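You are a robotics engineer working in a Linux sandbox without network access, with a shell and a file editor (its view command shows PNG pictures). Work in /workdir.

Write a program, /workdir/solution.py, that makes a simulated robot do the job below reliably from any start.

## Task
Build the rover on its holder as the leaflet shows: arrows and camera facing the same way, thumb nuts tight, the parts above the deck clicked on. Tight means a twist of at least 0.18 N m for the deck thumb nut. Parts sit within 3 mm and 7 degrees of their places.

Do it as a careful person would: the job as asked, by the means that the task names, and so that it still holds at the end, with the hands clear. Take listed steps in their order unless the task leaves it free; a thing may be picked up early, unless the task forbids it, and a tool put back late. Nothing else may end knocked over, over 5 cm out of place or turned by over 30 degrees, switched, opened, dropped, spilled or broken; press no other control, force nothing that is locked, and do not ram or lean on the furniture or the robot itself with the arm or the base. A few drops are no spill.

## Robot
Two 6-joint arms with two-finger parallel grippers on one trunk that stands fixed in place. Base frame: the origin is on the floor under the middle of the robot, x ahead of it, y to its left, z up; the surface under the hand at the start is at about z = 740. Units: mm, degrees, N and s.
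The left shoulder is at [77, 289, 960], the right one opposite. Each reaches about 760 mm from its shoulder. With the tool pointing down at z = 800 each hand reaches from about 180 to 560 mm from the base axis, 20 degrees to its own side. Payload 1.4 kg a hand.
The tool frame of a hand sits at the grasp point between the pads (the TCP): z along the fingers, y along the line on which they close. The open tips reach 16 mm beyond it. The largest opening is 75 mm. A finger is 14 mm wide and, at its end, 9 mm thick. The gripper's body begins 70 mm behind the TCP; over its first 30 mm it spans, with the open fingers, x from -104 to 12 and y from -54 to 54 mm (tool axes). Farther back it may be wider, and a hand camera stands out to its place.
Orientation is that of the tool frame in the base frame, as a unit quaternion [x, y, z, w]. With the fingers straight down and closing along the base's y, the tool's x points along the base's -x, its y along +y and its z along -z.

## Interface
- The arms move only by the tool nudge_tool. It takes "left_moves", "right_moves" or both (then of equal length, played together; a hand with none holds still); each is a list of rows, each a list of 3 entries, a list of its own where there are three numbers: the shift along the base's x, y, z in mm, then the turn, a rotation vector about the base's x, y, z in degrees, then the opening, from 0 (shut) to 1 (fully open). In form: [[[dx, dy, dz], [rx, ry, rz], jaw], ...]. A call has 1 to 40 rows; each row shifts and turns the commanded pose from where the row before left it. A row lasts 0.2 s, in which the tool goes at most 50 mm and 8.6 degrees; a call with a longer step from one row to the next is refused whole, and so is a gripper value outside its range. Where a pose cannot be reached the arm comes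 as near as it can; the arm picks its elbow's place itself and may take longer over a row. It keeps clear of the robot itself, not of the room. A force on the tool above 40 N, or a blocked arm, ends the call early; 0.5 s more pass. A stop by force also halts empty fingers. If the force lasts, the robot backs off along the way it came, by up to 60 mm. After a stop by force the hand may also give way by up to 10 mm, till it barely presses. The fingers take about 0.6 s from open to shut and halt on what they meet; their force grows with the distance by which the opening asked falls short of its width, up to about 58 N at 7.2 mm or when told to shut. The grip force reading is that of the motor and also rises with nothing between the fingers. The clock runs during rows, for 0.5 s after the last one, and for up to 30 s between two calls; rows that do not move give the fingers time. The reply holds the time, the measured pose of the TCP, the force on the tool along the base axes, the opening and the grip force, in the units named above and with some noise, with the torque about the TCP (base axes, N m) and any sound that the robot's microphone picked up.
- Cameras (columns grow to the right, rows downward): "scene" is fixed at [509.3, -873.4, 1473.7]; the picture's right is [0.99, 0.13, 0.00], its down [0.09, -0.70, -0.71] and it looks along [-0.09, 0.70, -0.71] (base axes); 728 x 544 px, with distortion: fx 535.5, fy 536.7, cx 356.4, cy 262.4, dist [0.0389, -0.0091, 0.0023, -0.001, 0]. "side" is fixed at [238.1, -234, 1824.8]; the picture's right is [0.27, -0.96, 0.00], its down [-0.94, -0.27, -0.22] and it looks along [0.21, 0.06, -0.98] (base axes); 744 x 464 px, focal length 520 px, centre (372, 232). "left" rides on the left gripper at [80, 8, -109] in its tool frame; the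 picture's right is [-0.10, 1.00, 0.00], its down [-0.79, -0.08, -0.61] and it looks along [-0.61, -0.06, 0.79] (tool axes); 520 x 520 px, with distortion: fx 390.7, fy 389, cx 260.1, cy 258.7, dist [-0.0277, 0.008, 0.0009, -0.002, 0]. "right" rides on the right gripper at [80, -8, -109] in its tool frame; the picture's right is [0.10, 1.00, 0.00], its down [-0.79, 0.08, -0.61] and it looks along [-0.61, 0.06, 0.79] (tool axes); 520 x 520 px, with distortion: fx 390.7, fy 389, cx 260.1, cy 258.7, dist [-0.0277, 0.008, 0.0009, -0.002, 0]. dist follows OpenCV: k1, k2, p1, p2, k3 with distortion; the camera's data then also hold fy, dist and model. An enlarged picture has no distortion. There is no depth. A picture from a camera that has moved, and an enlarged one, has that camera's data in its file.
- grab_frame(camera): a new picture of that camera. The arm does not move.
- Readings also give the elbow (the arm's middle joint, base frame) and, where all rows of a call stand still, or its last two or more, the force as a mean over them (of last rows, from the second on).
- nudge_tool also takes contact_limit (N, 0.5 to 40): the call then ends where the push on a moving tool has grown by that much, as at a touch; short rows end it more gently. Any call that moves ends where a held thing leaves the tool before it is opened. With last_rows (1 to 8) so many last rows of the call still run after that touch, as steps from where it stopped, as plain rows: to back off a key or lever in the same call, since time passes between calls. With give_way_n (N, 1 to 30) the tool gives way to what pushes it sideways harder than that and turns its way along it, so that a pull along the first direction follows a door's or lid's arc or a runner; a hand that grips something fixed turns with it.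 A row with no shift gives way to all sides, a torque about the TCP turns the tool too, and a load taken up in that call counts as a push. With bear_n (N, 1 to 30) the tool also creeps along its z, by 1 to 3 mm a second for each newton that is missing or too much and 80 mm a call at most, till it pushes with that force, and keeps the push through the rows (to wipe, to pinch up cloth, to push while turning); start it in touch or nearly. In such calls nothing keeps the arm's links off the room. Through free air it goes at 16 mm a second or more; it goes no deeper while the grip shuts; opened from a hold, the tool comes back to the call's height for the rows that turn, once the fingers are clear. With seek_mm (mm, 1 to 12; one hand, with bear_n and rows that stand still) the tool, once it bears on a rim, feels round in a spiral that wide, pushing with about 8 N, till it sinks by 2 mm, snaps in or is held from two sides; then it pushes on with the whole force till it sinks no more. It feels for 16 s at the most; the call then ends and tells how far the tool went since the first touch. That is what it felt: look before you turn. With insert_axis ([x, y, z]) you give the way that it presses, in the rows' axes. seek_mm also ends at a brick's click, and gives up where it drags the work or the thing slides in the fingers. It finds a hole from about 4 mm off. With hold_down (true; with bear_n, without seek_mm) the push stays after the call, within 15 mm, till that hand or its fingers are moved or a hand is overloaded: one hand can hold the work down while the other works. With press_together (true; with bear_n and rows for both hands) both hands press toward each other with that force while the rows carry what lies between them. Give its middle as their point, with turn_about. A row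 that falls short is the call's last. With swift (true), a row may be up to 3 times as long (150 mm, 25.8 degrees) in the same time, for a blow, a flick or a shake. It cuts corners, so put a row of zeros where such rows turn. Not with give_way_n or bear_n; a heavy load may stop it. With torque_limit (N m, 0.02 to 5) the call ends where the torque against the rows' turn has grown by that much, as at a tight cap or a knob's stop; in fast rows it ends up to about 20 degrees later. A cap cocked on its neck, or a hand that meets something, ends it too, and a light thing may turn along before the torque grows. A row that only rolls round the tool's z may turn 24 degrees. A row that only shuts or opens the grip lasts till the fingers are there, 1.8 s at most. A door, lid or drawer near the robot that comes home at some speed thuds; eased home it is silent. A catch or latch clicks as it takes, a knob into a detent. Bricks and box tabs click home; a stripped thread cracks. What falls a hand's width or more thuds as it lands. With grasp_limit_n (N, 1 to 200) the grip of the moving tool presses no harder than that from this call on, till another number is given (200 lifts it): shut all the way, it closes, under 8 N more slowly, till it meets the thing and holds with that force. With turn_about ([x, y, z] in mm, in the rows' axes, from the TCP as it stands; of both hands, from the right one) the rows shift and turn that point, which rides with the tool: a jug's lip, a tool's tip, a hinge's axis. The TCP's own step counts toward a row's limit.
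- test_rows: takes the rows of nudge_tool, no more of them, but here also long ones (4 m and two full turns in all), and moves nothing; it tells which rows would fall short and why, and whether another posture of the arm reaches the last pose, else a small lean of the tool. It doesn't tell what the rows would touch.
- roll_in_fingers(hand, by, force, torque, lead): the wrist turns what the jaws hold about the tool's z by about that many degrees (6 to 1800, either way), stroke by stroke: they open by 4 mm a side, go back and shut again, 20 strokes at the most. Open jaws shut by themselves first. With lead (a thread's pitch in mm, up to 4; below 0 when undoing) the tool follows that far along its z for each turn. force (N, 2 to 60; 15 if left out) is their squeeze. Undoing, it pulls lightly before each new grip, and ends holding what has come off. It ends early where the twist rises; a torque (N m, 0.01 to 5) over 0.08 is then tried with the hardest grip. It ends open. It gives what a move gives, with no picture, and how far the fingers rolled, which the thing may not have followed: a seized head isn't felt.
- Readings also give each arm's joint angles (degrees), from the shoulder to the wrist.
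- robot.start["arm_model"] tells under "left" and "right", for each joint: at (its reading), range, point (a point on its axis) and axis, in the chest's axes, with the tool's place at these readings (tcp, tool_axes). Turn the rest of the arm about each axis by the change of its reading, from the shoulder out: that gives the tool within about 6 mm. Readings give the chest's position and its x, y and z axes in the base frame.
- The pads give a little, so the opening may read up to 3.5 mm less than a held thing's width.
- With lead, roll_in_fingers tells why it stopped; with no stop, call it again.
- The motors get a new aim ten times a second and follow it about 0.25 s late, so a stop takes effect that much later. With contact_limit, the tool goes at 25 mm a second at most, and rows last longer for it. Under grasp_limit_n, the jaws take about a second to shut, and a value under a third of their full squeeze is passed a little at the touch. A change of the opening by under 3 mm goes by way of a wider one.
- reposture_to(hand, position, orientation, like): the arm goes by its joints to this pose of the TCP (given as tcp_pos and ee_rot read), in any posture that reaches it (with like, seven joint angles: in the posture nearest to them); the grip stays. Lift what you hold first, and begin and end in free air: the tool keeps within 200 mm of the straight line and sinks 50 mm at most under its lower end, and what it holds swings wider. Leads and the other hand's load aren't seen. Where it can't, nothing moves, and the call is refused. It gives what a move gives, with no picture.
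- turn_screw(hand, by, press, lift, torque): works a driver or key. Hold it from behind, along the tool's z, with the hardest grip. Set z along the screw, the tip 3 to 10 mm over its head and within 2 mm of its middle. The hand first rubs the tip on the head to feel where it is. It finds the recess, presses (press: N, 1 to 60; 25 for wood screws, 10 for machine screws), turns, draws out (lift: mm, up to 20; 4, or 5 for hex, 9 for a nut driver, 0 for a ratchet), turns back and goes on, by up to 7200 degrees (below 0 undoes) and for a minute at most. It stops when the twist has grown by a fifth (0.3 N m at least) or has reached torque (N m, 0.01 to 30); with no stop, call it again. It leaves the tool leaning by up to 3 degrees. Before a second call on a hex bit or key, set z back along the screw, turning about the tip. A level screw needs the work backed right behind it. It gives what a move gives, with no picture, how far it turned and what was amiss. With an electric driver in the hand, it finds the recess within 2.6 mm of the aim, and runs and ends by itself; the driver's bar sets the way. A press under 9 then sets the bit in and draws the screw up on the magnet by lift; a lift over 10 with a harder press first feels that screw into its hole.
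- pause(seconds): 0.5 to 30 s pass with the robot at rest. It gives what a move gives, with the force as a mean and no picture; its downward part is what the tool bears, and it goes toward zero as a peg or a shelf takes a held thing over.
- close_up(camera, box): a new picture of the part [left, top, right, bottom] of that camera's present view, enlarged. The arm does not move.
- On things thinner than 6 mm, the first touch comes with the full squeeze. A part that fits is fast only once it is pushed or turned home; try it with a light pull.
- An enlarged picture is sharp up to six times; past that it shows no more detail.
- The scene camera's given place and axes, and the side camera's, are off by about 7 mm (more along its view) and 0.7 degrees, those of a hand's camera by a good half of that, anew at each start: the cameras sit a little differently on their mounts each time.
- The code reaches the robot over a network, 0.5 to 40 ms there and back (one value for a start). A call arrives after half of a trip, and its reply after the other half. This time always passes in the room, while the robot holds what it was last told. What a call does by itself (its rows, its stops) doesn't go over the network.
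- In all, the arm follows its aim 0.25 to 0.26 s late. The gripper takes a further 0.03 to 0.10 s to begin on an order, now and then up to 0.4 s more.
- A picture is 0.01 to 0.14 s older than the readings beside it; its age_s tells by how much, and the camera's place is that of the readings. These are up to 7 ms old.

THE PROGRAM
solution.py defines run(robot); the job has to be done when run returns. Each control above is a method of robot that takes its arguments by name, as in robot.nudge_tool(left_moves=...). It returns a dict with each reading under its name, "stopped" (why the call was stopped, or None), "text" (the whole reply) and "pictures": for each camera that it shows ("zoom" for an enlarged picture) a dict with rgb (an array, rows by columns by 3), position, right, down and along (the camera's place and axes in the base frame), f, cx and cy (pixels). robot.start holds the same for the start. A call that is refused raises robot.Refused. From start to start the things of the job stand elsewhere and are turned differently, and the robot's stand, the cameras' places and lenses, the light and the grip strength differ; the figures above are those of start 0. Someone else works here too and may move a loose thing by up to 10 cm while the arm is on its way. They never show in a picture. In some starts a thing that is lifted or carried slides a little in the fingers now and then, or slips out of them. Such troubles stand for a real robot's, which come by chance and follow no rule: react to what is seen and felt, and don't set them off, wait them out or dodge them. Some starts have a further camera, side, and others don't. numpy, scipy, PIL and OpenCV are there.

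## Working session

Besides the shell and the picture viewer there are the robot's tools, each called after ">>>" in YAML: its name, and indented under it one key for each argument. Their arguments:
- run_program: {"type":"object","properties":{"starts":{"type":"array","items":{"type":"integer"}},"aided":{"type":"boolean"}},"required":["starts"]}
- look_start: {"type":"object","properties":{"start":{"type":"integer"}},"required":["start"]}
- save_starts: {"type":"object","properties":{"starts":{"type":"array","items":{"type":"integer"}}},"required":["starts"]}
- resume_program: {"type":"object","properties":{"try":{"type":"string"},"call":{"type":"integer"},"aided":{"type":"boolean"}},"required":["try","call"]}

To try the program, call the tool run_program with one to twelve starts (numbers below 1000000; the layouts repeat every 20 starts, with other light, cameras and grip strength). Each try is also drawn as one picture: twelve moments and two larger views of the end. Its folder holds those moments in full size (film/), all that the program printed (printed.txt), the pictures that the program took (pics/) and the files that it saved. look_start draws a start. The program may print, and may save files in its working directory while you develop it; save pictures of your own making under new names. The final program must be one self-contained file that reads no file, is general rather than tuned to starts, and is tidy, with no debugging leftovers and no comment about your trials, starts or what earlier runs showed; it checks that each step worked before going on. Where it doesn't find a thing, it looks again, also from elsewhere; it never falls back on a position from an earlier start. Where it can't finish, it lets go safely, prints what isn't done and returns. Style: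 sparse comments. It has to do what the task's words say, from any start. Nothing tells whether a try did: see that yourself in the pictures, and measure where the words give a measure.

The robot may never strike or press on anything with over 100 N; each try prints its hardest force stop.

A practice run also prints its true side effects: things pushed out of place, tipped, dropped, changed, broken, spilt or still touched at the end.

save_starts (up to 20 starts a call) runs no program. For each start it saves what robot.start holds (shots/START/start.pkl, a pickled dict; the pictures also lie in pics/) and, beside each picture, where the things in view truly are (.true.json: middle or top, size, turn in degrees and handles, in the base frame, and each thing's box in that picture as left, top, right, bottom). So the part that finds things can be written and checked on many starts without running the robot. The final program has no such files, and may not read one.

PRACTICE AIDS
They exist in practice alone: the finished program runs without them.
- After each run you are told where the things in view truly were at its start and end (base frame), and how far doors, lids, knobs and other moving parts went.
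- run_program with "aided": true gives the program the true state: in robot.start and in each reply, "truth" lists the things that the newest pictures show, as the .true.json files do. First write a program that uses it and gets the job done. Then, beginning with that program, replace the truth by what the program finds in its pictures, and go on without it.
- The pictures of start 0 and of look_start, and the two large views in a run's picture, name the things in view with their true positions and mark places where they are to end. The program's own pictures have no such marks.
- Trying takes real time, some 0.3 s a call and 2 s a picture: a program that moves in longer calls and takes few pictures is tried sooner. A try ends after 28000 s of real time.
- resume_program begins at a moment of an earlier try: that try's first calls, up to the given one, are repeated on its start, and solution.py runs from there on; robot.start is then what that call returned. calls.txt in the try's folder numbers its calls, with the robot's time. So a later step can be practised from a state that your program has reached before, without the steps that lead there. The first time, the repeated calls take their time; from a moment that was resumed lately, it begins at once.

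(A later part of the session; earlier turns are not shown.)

```bash
cd /workdir && cat src/50_plan.py src/60_survey.py
```

```text
# ---------------------------------------------------------------- planning

STEEPEST = 64.0
HOVER = 38.0
SUPPLE = 44.0


@functools.lru_cache(maxsize=None)
def field(shape):
    return Field(shape, *((1.0, 16) if shape is FINGER else (3.0, 45) if shape.radius > 80 else (1.5, 24)))


def in_frames(T, X):
    return (X.astype(np.float32) - T[:, None, :3, 3].astype(np.float32)) @ T[:, :3, :3].astype(np.float32)


def hand_room(T, gaps, fine, coarse):
    """How far the hand at the poses T is from the table and from points; its body counts as nearer than it is."""
    lowest = [(T[:, 2, None, :3] * shape.points).sum(-1) + T[:, 2, 3:] - TABLE for shape in (FINGER, BODY)]
    fingers = np.minimum(lowest[0], lowest[0] - 2 * T[:, 2, 1:2] * FINGER.points[:, 1]).min(1) - np.abs(T[:, 2, 1]) * gaps / 2
    X = in_frames(T, fine)
    X[..., 1] = np.abs(X[..., 1]) - np.reshape(gaps, (-1, 1)) / 2
    fingers = np.minimum(fingers, field(FINGER)(X).min(1, initial=15))
    body = np.minimum(lowest[1].min(1), field(BODY)(in_frames(T, coarse)).min(1, initial=42))
    return np.minimum(fingers, body / 2 - 2)


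def link_room(arm, q, points):
    """The same for the wrist and the forearm."""
    joints = chain(arm.side, q)[0][:, 2:5]
    X = np.concatenate([np.linspace(joints[:, 0], joints[:, 1], 6, axis=1), joints[:, 2:]], 1)
    distance = np.minimum(cKDTree(points).query(X, distance_upper_bound=120)[0], X[..., 2] - TABLE)
    return (distance.min(1) - 50) / 2


class Grasps:
    """Tool poses in a kind's frame: one row for each of its twins, one column for each sort of grasp."""

    def __init__(self, kind, poses, widths, costs):
        self.poses, self.widths, self.costs = kind.twins[:, None] @ np.array(poses), np.array(widths), np.array(costs)


@functools.lru_cache(maxsize=None)
def grasps_of(kind):
    poses, widths, costs = [], [], []
    for point, axis, width, cost in PINCHES[kind]:
        start = np.c_[np.roll(axis, -1), axis, np.roll(axis, 1)]
        for flip in (0, 180) if kind.period in (180, 360) else (0,):
            for depth, extra, first in ((9, 0, 0), (12.5, 0.35, 0)) + ((20, 1.5, 2.5),) * (kind is BUTTON):
                for R in start @ spin(1, np.arange(first, 360, 7.5)) @ spin(2, flip):
                    poses.append(pose(point - depth * R[:, 2], R))
                    widths.append(width)
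                    costs.append(cost + extra)
    poses, widths, own = np.array(poses), np.array(widths), kind.shape.cloud(4)
    X = in_frames(poses, own)
    body = field(BODY)(X).min(1)
    X[..., 1] = np.abs(X[..., 1]) - widths[:, None] / 2
    room = np.where(X[..., 1] > 1, field(FINGER)(X), 20).min(1)
    keep = (room > 2.5) & (body > 8)
    return Grasps(kind, poses[keep], widths[keep], (costs + 0.8 * ramp(-room, -8, -2.5) ** 2)[keep])


def effort(arm, tools, rise=HOVER, steepest=STEEPEST, ease=45.0, care=0.6, least_bend=0):
    """The cost of tool poses by their slant, a stretched elbow and the joints' ends; infinite out of reach."""
    slant = np.arccos(np.clip(-tools[..., 2, 2], -1, 1)) / DEG
    cost = np.full(slant.shape, np.inf)
    able = slant < steepest
    low, high = (arm.rough_joints(shifted(tools[able], lift * UP)) for lift in (0, rise))
    spare, bend = np.minimum(leeway(low), leeway(high)), np.minimum(low[:, 2], high[:, 2])
    strain = ramp(-spare, -12, 0) ** 2 + 1.5 * ramp(-bend, -64, -27) ** 2
    blind = tools[able][:, 0] @ [56, 0, -76, 1] < 185
    cost[able] = np.where((spare > 1.5) & (bend > least_bend), (slant[able] / ease) ** 2 + care * strain + blind, np.inf)
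    return cost


def turned_from(tool, tools):
    """From 0 for tools that point as this one does, to 1 from about 25 degrees on."""
    return ramp(3 - np.sum(tool[:3, :3] * tools[..., :3, :3], (-2, -1)), 0, 0.2)


def resembles(tool, tools):
    return (norm(tools[..., :3, 3] - tool[:3, 3]) < 12) & (turned_from(tool, tools) < 0.75)


class Site:
    """A thing at a pose where it is to be taken or left, and the room that the hand has there."""

    def __init__(self, world, thing, T, way_out=(HOVER * UP,), favoured=None, grasps=None, turning=False, **limits):
        self.thing, self.T, self.way_out = thing, T, np.array(way_out)
        self.favoured, self.turning, self.limits = favoured, turning, limits
        self.grasps = grasps or grasps_of(thing.kind)
        self.least = 0.3 if grasps else 1.5
        self.tools, middle = T @ self.grasps.poses, apply(T, thing.shape.centre)
        self.fine, self.coarse = world.points(middle, 125, 5, [thing]), world.points(middle, 420, 12, [thing])
        self.with_own = np.vstack([self.fine, apply(T, thing.shape.cloud(5))])
        self.efforts, self.rated = {}, {}

    def effort(self, arm):
        if arm not in self.efforts:
            cost = effort(arm, self.tools, self.way_out[-1, 2], **self.limits)
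            if self.turning:
                ahead = np.cumprod([np.roll(cost < np.inf, k, 0) for k in range(17)], 0).sum(0)
                cost += np.where(ahead > 3, 1.6 * ramp(-ahead, -17, -3) ** 2, np.inf)
            cost += sum(0.7 * resembles(tool, self.tools) for tool in self.thing.failures)
            if self.favoured is not None:
                cost += 0.4 * turned_from(self.favoured, self.tools)
            self.efforts[arm] = cost
        return self.efforts[arm]

    def rate(self, arm, sort):
        """The cheapest use of one sort of grasp here: cost, twin, opening, and the way by which the empty hand comes."""
        if (arm, sort) not in self.rated:
            base, best = self.effort(arm)[:, sort], (np.inf, 0, 0, None)
            for twin in np.argsort(base):
                if base[twin] >= best[0] - 0.05:
                    break
                room, opening, way = self.room(arm, self.tools[twin, sort], self.grasps.widths[sort])
                cost = base[twin] + 1.5 * ramp(-room, -8, 0) ** 2
                if room > self.least and cost < best[0]:
                    best = (cost, twin, opening, way)
            self.rated[arm, sort] = best
        return self.rated[arm, sort]

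    def room(self, arm, tool, width):
        shut = hand_room(tool[None], width, self.fine, self.coarse)[0]
        best = (-np.inf, 0, None)
        if shut < self.least:
            return best
        path = np.vstack([np.linspace(a, b, 4)[1:] for a, b in zip([np.zeros(3), *self.way_out], self.way_out)])
        shut = min(shut, hand_room(pose(tool[:3, 3] + path, tool[:3, :3]), width, self.fine, self.coarse).min(),
                   link_room(arm, arm.rough_joints(tool[None]), np.vstack([CHEST[:1], self.coarse]))[0])
        for spare, way in itertools.product((17, 9), (HOVER * UP, -HOVER * tool[:3, 2])):
            opening = min(width + spare, SPAN)
            tools = pose(tool[:3, 3] + np.linspace(0, 1, 5)[:, None] * way, tool[:3, :3])
            room = min(shut, hand_room(tools, opening, self.with_own, self.coarse).min())
            if room > best[0] + 0.5 and leeway(arm.rough_joints(tools[-1])) > 0.5:
                best = (room, opening, way)
            if best[0] >= min(shut, 6.5):
                break
        return best


class Move:
    """One way to take a thing from one site and leave it at another with the same grasp."""

    def __init__(self, arm, sort, start, end):
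        self.arm, self.thing, self.start, self.end = arm, start.thing, start, end
        self.cost, twin, self.opening, self.way_in = start.rate(arm, sort)
        self.grasp, self.width = start.grasps.poses[twin, sort], start.grasps.widths[sort]
        if self.cost < np.inf:
            self.cost += start.grasps.costs[sort] + self.end_at(end, sort, self.grasp)

    def end_at(self, site, sort, grasp):
        """Leave the thing at this site, if the hand has room there; gives the cost."""
        cost, twin, release, way_back = site.rate(self.arm, sort)
        if cost < np.inf:
            self.end, self.goal, self.release, self.way_back = site, site.tools[twin, sort] @ inv(grasp), release, way_back
        return cost


def best_move(arms, start, end, limit=np.inf):
    """The cheapest Move between two sites that costs less than the limit, if there is one."""
    base = np.array([start.effort(arm).min(0) + end.effort(arm).min(0) + start.grasps.costs for arm in arms])
    best = None
    for k, sort in zip(*np.unravel_index(np.argsort(base, None), base.shape)):
        if base[k, sort] >= limit - 0.05:
            break
        move = Move(arms[k], sort, start, end)
        if move.cost < limit:
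            best, limit = move, move.cost
    return best


def takeable(world, arms, thing):
    site = Site(world, thing, thing.T, way_out(world, thing))
    return any(min(usable(site, arm, site.effort(arm).min(0) + site.grasps.costs, 3).values(), default=9) < 4.5 for arm in arms)


def way_out(world, thing):
    """Shifts that take a thing off the table: straight up, else out from under what is over it first."""
    X = apply(inv(thing.T), world.points(thing.middle, thing.shape.radius + 100, 4, [thing]))
    back = thing.T[:3, :3].T

    def room(path):
        return field(thing.shape)(X - (path @ back.T)[:, None]).min(initial=20)

    least, rise = min(room(np.zeros((1, 3))), 3) - 0.1, np.linspace(4, HOVER, 9)[:, None] * UP
    if room(rise) >= least:
        return [HOVER * UP]
    for length in (10, 20, 32, 46, 62):
        ends = spin(2, np.arange(0, 360, 15))[:, :, 0] * length + 1.5 * UP
        rooms = [room(end + rise) * (room(np.linspace(0.3, 1, 5)[:, None] * end) >= least - 1.5) for end in ends]
        if max(rooms) > 5:
            return [ends[np.argmax(rooms)], ends[np.argmax(rooms)] + HOVER * UP]
    return [HOVER * UP]


def free_places(world, thing, rover):
    """Places on the open table where a thing can be put down, clear of the others and of the rover."""
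    xy = GRID[::8, ::8].reshape(-1, 2)
    radius = norm((thing.shape.points - thing.shape.centre)[:, :2] if thing.T[2, 2] > 0.9 else
                  thing.shape.points - thing.shape.centre).max()
    others = np.vstack([apply(T, shape.cloud(12))[:, :2] for shape, T in world.bodies(without=[thing])] +
                       [[spot[0]] for spot in world.doubts])
    room = np.minimum(np.minimum(cKDTree(others).query(xy)[0], norm(xy - rover[:2, 3]) - 128), on_map(world.open_table, xy))
    keep = (room > radius + 12) & (norm(xy[:, None] - SHOULDERS).min(1) < 560)
    return xy[keep], 0.5 * ramp(radius - room[keep], -45, -12)


def staged_move(world, arms, thing, start, seat, rover):
    """A Move to a place on the table from which the thing can go to its seat, or else one that brings it nearer to that."""
    kind, grasps = thing.kind, start.grasps
    places, crowding = free_places(world, thing, rover)
    errand = crowding + (norm(places - thing.middle[:2]) + norm(places - rover[:2, 3])) / 1500
    middling = crowding + np.abs(norm(places[:, None] - SHOULDERS) - 380).sum(1) / 500
    finals = {arm: usable(seat, arm, seat.effort(arm).min(0) + grasps.costs, 6) for arm in arms}
    upright = max((kind.twins[:, 2, :3] @ thing.T[2, :3]))
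    for down in sorted(kind.downs, key=lambda d: d[2]):
        for onward in (True, False) if down[2] == kind.downs[0, 2] else (False,):
            if not onward and -down[2] < upright + 0.3 and (down[2] != kind.downs[0, 2] or handy(thing)):
                continue
            order = np.argsort(errand if onward else middling)[:90 if onward else 25]
            yaws = np.arange(0, (kind.period or 1) if down[2] == -1 else 360, 20)
            poses = np.array([kind.resting(down, 0, 0, yaw) for yaw in yaws])
            poses = flat(0, 0, 0) @ pose(np.c_[places[order], 0 * order])[:, None] @ poses
            level = (np.arccos(np.clip(grasps.poses[..., :3, 2] @ down, -1, 1)).min(0) / DEG / 45) ** 2
            firsts = {arm: usable(start, arm, start.effort(arm).min(0) + grasps.costs + np.where(level < 2, level, np.inf), 10)
                      for arm in arms}
            cost = (errand if onward else middling)[order, None] + cheapest(firsts, poses, grasps)
            if onward:
                cost = cost + cheapest(finals, poses, grasps)
            best, limit = None, np.inf
            for i, j in list(zip(*np.unravel_index(np.argsort(cost, None), cost.shape)))[:14]:
                if cost[i, j] >= limit - 0.15:
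                    break
                site = Site(world, thing, poses[i, j])
                move = best_move(arms, start, site)
                after = move and onward and best_move(arms, site, seat)
                if move and (after or not onward):
                    total = (errand if onward else middling)[order[i]] + move.cost + (after.cost if onward else 0)
                    if total < limit:
                        best, limit = move, total
            if best:
                best.cost = limit + (0 if onward else 3)
                return best
    return None


def resting_site(world, arm, thing, rover, grasps):
    """A near place on the table where a thing can be left with the grasp that the hand has, upright if that can be."""
    kind = thing.kind
    places, crowding = free_places(world, thing, rover)
    errand = crowding + norm(places - thing.middle[:2]) / 400
    order = np.argsort(errand)[:40]
    for down in sorted(kind.downs, key=lambda d: d[2]):
        poses = np.array([kind.resting(down, 0, 0, yaw) for yaw in range(0, 360, 20)])
        poses = pose(np.c_[places[order], 0 * order])[:, None] @ poses
        cost = errand[order, None] + cheapest({arm: {0: 0}}, poses, grasps)
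        for i, j in list(zip(*np.unravel_index(np.argsort(cost, None), cost.shape)))[:25]:
            site = cost[i, j] < np.inf and Site(world, thing, poses[i, j], grasps=grasps)
            if site and site.rate(arm, 0)[0] < np.inf:
                return site
    return None


def handy(thing):
    return thing.T[2, 2] > 0.8 and norm(thing.middle[:2] - SHOULDERS).max() < 520


def usable(site, arm, base, count):
    """Some cheap sorts of grasp that work at a site, with their costs there."""
    found = {}
    for sort in np.argsort(base):
        if base[sort] == np.inf or len(found) == count:
            break
        if site.rate(arm, sort)[0] < np.inf:
            found[sort] = site.rate(arm, sort)[0] + site.grasps.costs[sort]
    return found


def cheapest(choices, poses, grasps):
    """For each pose of a thing, the least cost of reaching it with any of the arms' chosen sorts of grasp."""
    cost = np.full(poses.shape[:-2], np.inf)
    for arm, sorts in choices.items():
        for sort, own in sorts.items():
            cost = np.minimum(cost, own + effort(arm, poses[..., None, :, :] @ grasps.poses[:, sort]).min(-1))
    return cost


def fingertip_poses(thing, others):
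    """Tool poses that set the shut fingertips on top of a thing, where they touch it, and a cost for a poor place."""
    X, normals, _ = thing.shape.skin(2.5)
    X = X[(normals @ thing.T[2, :3] > 0.75) & ~thing.shape.hides(apply(inv(thing.T), thing.middle + 500 * UP), X)]
    X = apply(thing.T, X)
    support = (norm((X[:, None] - X) * [1, 1, 2]) < 6).sum(1)
    beside = np.where(others[:, 2] > X[:, 2:], norm(X[:, None, :2] - others[:, :2]), 20).min(1, initial=20)
    costs = (1.5 * (norm(X[:, :2] - thing.middle[:2]) / thing.shape.radius) ** 2 + 1.5 * ramp(-support, -15, -3) +
             3 * ramp(-beside, -10, -3))
    order = np.argsort(costs)
    order = order[np.sort(np.unique(np.floor(X[order] / (thing.shape.radius / 4.5)), axis=0, return_index=True)[1])[:24]]
    way, slant, roll = (g.ravel() for g in np.meshgrid(range(0, 360, 20), (12, 28, 42, 53, 61), range(0, 360, 30)))
    R = spin(2, way) @ spin(1, 180 - slant) @ spin(2, roll)
    corners = square(7, 9, 16) @ R.transpose(0, 2, 1)
    weights = np.exp(-corners[..., 2:])
    lowest = (corners * weights).sum(1) / weights.sum(1)
    return pose(X[order, None] - lowest, R).reshape(-1, 4, 4), np.repeat(X[order], len(R), 0), np.repeat(costs[order], len(R))


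def drag_shifts(world, arms, thing, rover):
    """Shifts along which a thing can slide, with a cost for ending far from the arms or close to other things."""
    X = apply(inv(thing.T), world.points(thing.middle, thing.shape.radius + 110, 5, [thing]))
    shifts = np.vstack([spin(2, np.arange(0, 360, 15))[:, :, 0] * length for length in (25, 50, 80)])
    path = np.linspace(0, 1, 7)[:, None, None] * shifts @ thing.T[:3, :3]
    room = field(thing.shape)(X - path[:, :, None]).min(-1, initial=22)
    ends = thing.middle + shifts
    free = (room.min(0) >= np.minimum(room[0], 5) - 1.6) & (on_map(world.open_table, ends) > thing.shape.radius)
    costs = (2 * ramp(-room[-1], -22, 0) + 2 * ramp(-norm(ends[:, :2] - rover[:2, 3]), -200, -100) +
             np.maximum(norm(ends[:, None, :2] - SHOULDERS).min(1) - 470, 0) / 30)
    for k in [k for k in np.argsort(costs) if free[k]][:8]:
        moved = Thing(thing.kind, shifted(thing.T, shifts[k]))
        costs[k] -= 1.5 * takeable(world.changed([thing], [moved]), arms, moved)
    return shifts[free], costs[free]


def best_drag(world, arms, thing, rover, favoured=None):
    """How to draw a thing into the open with the fingertips: the arm, the tool's pose, its way in, and the shift."""
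    fine, coarse = world.points(thing.middle, 190, 5, [thing]), world.points(thing.middle, 460, 12, [thing])
    near = np.vstack([fine[norm(fine - thing.middle) < 110], apply(thing.T, thing.shape.cloud(4))])
    shifts, outcomes = drag_shifts(world, arms, thing, rover)
    tools, spots, pressing = fingertip_poses(thing, fine)
    tipping = 1.5 * ramp((spots - thing.middle) @ unit(shifts).T, -4, 3) * (thing.shape.radius < 30)
    pressing = pressing + sum(0.7 * resembles(tool, tools) for tool in thing.failures)
    if favoured is not None:
        pressing = pressing + 0.6 * turned_from(favoured, tools)
    best, limit = None, np.inf
    for arm in arms if len(shifts) else ():
        costs = pressing + effort(arm, tools, 22, ease=60)
        hopes = costs + (tipping + outcomes).min(1)
        order = np.argsort(hopes)[:min(np.isfinite(costs).sum(), 6000)]
        tried = 0
        for some in np.array_split(order, 1 + len(order) // 150) if len(order) else ():
            if hopes[some[0]] >= limit or tried > 24:
                break
            rooms = hand_room(shifted(tools[some], 4.5 * UP), 0, near, coarse)
            for k, room in list(zip(some[rooms > 2.5], rooms[rooms > 2.5]))[::3][:6]:
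                tried += 1
                tool, ways = tools[k], np.array([24 * UP, -24 * tools[k, :3, 2] + 6 * UP])
                way = max(ways, key=lambda w: hand_room(pose(tool[:3, 3] + np.outer([0.5, 1], w), tool[:3, :3]), 0, near, coarse).min())
                path = pose(tool[:3, 3] + np.array([0.15, 0.4, 0.7, 1])[:, None, None] * shifts, tool[:3, :3])
                rooms = hand_room(shifted(path, 2 * UP).reshape(-1, 4, 4), 0, fine, coarse).reshape(4, -1).min(0)
                able = (rooms > 2) & (leeway(arm.rough_joints(path)).min(0) > 1)
                total = np.where(able, costs[k] + tipping[k] + outcomes + 1.5 * ramp(-rooms, -8, 0) ** 2, np.inf)
                if total.min() < limit and link_room(arm, arm.rough_joints(tool[None]), np.vstack([CHEST[:1], coarse]))[0] > 2:
                    best, limit = (arm, tool, way, shifts[np.argmin(total)]), total.min()
    return best


def route(world, arm, q, held=None, hold=None):
    """Joint angles that lead to q, as low as leaves room for the hand and what it holds."""
    points = world.points(np.array([400, 0, 800]), 1000, 12, [held])
    between = arm.tool_at(np.linspace(arm.q, q, 3 + int(np.abs(q - arm.q).max() / 6)))
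    ends = between[[0, -1], :3, 3]
    best = (-np.inf, None)
    for height in np.arange(ends[:, 2].min(), 1130, 20):
        up, down = (np.arange(12, height - z, 24)[:, None] * UP for z in ends[:, 2])
        across = shifted(between, np.maximum(height - between[:, 2, 3:], 0) * UP)
        tools = [shifted(between[0], d) for d in up] + list(across[1:-1]) + [shifted(between[-1], d) for d in down[::-1]]
        way = np.vstack([arm.nearest_joints(np.array(tools)), q])
        path = np.vstack([arm.q, way])
        steps = 1 + (norm(np.diff(arm.tool_at(path)[:, :3, 3], axis=0)) // 16).astype(int)
        path = np.vstack([np.linspace(a, b, n + 1)[:-1] for a, b, n in zip(path, path[1:], steps)] + [q])
        tools = arm.tool_at(path)
        near = points[cKDTree(tools[:, :3, 3]).query(points, distance_upper_bound=420)[0] < 420]
        near = np.vstack([CHEST[:1], near])
        room = np.minimum(hand_room(tools, max(arm.gap, arm.jaw), near, near), link_room(arm, path, near))
        if held:
            T = tools @ hold
            lowest = apply(T, held.shape.points)[..., 2].min(1) - TABLE
            room = np.minimum(room, np.minimum(field(held.shape)(in_frames(T, near)).min(1), lowest) * 0.7)
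        away = norm(tools[:, None, :3, 3] - ends) + np.abs(path[:, None] - path[[0, -1]]).max(-1)
        wanted = np.minimum(13, (room[[0, -1]] - 2.5 + 0.1 * away).min(1))
        margin = (room - wanted).min()
        if margin > best[0] + 0.5:
            best = (margin, way)
        if margin >= 0:
            return way
    return best[1]


# ---------------------------------------------------------------- looking over the table

PARK = np.array([-30, 5, 100, 75, 90, -30.0])


class Unfinished(Exception):
    pass


def stance(arm, turn, reach, height, slant):
    place = pose([60, -300 * arm.side, 0]) @ flat(0, 0, 0, arm.side * turn)
    return solve(arm.side, place @ pose((reach, 0, height), spin(1, 180 - slant)))


def spread(choices, count, first):
    """Some joint angles that differ widely, in an order that makes short moves."""
    weights = np.array([1, 1, 1, 1.5, 1.5, 0.7])
    chosen = [choices[np.argmin(norm((choices - first) * weights))]]
    while len(chosen) < count:
        chosen.append(choices[np.argmax(np.min([norm((choices - q) * weights) for q in chosen], 0))])
    ordered = [chosen.pop(0)]
    while chosen:
        ordered.append(chosen.pop(int(np.argmin([norm((q - ordered[-1]) * weights) for q in chosen]))))
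    return ordered


class Shot:
    """A picture kept with the arm's readings, so that it can be placed again once the arm is better known."""

    def __init__(self, arm, point=None, radius=None):
        self.arm, self.picture = arm, arm.snap(point, radius)
        self.q, self.strain, self.gap = arm.q.copy(), arm.strain(), round(arm.gap)

    def view(self):
        tool = self.arm.tool_at(self.q, self.strain)
        return View(self.picture, tool @ self.arm.camera, self.arm.wood, [(hand_shape(self.gap), tool)])


class Surveyor:
    """Finds the things, and how the arms differ from their readings."""

    def __init__(self, robot):
        self.arms, self.world = [Arm(robot, 'left'), Arm(robot, 'right')], World()
        self.active = self.chassis = self.held = self.hold = None
        self.fitted = {}

    def use(self, arm):
        if self.active not in (None, arm):
            self.travel(self.active, PARK)
            arm.refresh(0)
        self.active = arm

    def travel(self, arm, q):
        self.use(arm)
        arm.refresh()
        q = np.clip(q, LOWER + [1, 1, 3, 1, 1, 1], UPPER - 1)
        return arm.go(route(self.world, arm, q, self.held, self.hold), 150 if self.held else 200, hold=3)

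    def sweep(self, arm, shift=0.0):
        """Pictures along a near arc and then a far one, which stays over the table that the near one showed."""
        shots, first = [], -38 if arm.side > 0 else -12
        for turn in np.linspace(first, 45, 3) + shift:
            self.travel(arm, stance(arm, turn, 270, 1015, 0))
            shots.append(Shot(arm))
        if arm.wood is None:
            arm.wood = wood_hue([shot.picture for shot in shots])
            self.find_fingers(shots[0])
        table = ConvexHull(np.vstack([GRID[Map([shot.view() for shot in shots]).table], CHEST[:, :2], [[300, 300], [300, -300]]]))
        for turn in np.linspace(50, first, 4 if arm.side > 0 else 3) + shift:
            for reach in (380, 320, 260):
                q = stance(arm, turn, reach, 1060, 20)
                if (apply(arm.tool_at(q), BODY.points)[:, :2] @ table.equations[:, :2].T + table.equations[:, 2]).max() < 15:
                    break
            self.travel(arm, q)
            shots.append(Shot(arm))
        return shots

    @staticmethod
    def find_fingers(shot):
        arm, hand = shot.arm, hand_shape(shot.gap)
        view, nominal = View(shot.picture, np.eye(4), arm.wood), inv(arm.mount)
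        T = slide(view, Shape(hand.solids[:4]), [nominal], 10, level=False)[0]
        fit = refine(view, hand, T, information(T, 4, 0.25, about=arm.mount[:3, 3]), nominal)
        if fit.found > 0.6:
            arm.camera = inv(fit.T)

    def roomy(self, arm, choices, least=14):
        """Those of the joint angles at which hand and arm are well clear of everything."""
        points = self.world.points(np.array([400, 0, 800]), 1000, 12)
        tools = arm.tool_at(choices)
        room = np.minimum(hand_room(tools, SPAN, points, points), link_room(arm, choices, points))
        return choices[room > least]

    def calibrate(self, arm):
        """Look at the chassis from several sides; its first sighting fixes the frame for both arms."""
        centre = self.chassis.T[:3, 3]
        choices = np.vstack([arm.vantages(centre, distance, rise=5) for distance in (260, 320)])
        choices = self.roomy(arm, choices[arm.tool_at(choices)[:, 2, 3] > TABLE + 160])
        sightings, shots = [], []
        for count in (6, 5):
            for q in spread(choices, count, arm.q) if len(choices) and len(sightings) < 5 else ():
                self.travel(arm, q)
                shot = Shot(arm, centre, 150 if sightings else 170)
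                shots.append(shot)
                view, T = shot.view(), self.chassis.T
                poses = [T @ flat(0, 0, 0, yaw) for yaw in (-6, -3, 0, 3, 6)]
                T = slide(view, CHASSIS.shape, poses, 45, level=False)[0]
                fit = refine(view, CHASSIS.shape, T, information(T, 10, 3), reaches=(14, 10, 8, 6, 4, 3, 2.5))
                if fit.found > 0.38 and fit.seen > 0.4:
                    sightings.append((shot.q, shot.strain, inv(view.T) @ fit.T, self.chassis.T))
                    arm.calibrate(sightings)
                    self.chassis.T = self.chassis.T @ inv(fit.T) @ by_arrow(view, CHASSIS, fit.T)
        if len(sightings) < 3:
            raise Unfinished(f'the {arm.name} camera could not make out the chassis')
        return shots

    def survey(self):
        for arm in self.arms:
            arm.synchronise()
            arm.go(PARK)
        shots = []
        for shift in (0, -14, 10):
            shots += [shot for arm in self.arms for shot in self.sweep(arm, shift)]
            self.chassis = self.world.find_plate([shot.view() for shot in shots], CHASSIS)
            if self.chassis:
                break
        else:
            raise Unfinished('the chassis was not found')
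        self.chassis.T = flat(*self.chassis.T[:2, 3], CHASSIS_TOP, yaw_of(self.chassis.T))
        self.world.find_plate([shot.view() for shot in shots], DECK)
        self.world.chart([shot.view() for shot in shots])
        for arm in self.arms[::-1]:
            shots += self.calibrate(arm)
        self.take_stock([shot.view() for shot in shots])

    def take_stock(self, views):
        world = self.world
        world.things, world.doubts = [t for t in world.things if not t.loose and t.kind is not REST], []
        if not any(t.kind is DECK for t in world.things):
            world.find_plate(views, DECK)
        world.chart(views)
        world.find_rest(views)
        world.notice(views)
```

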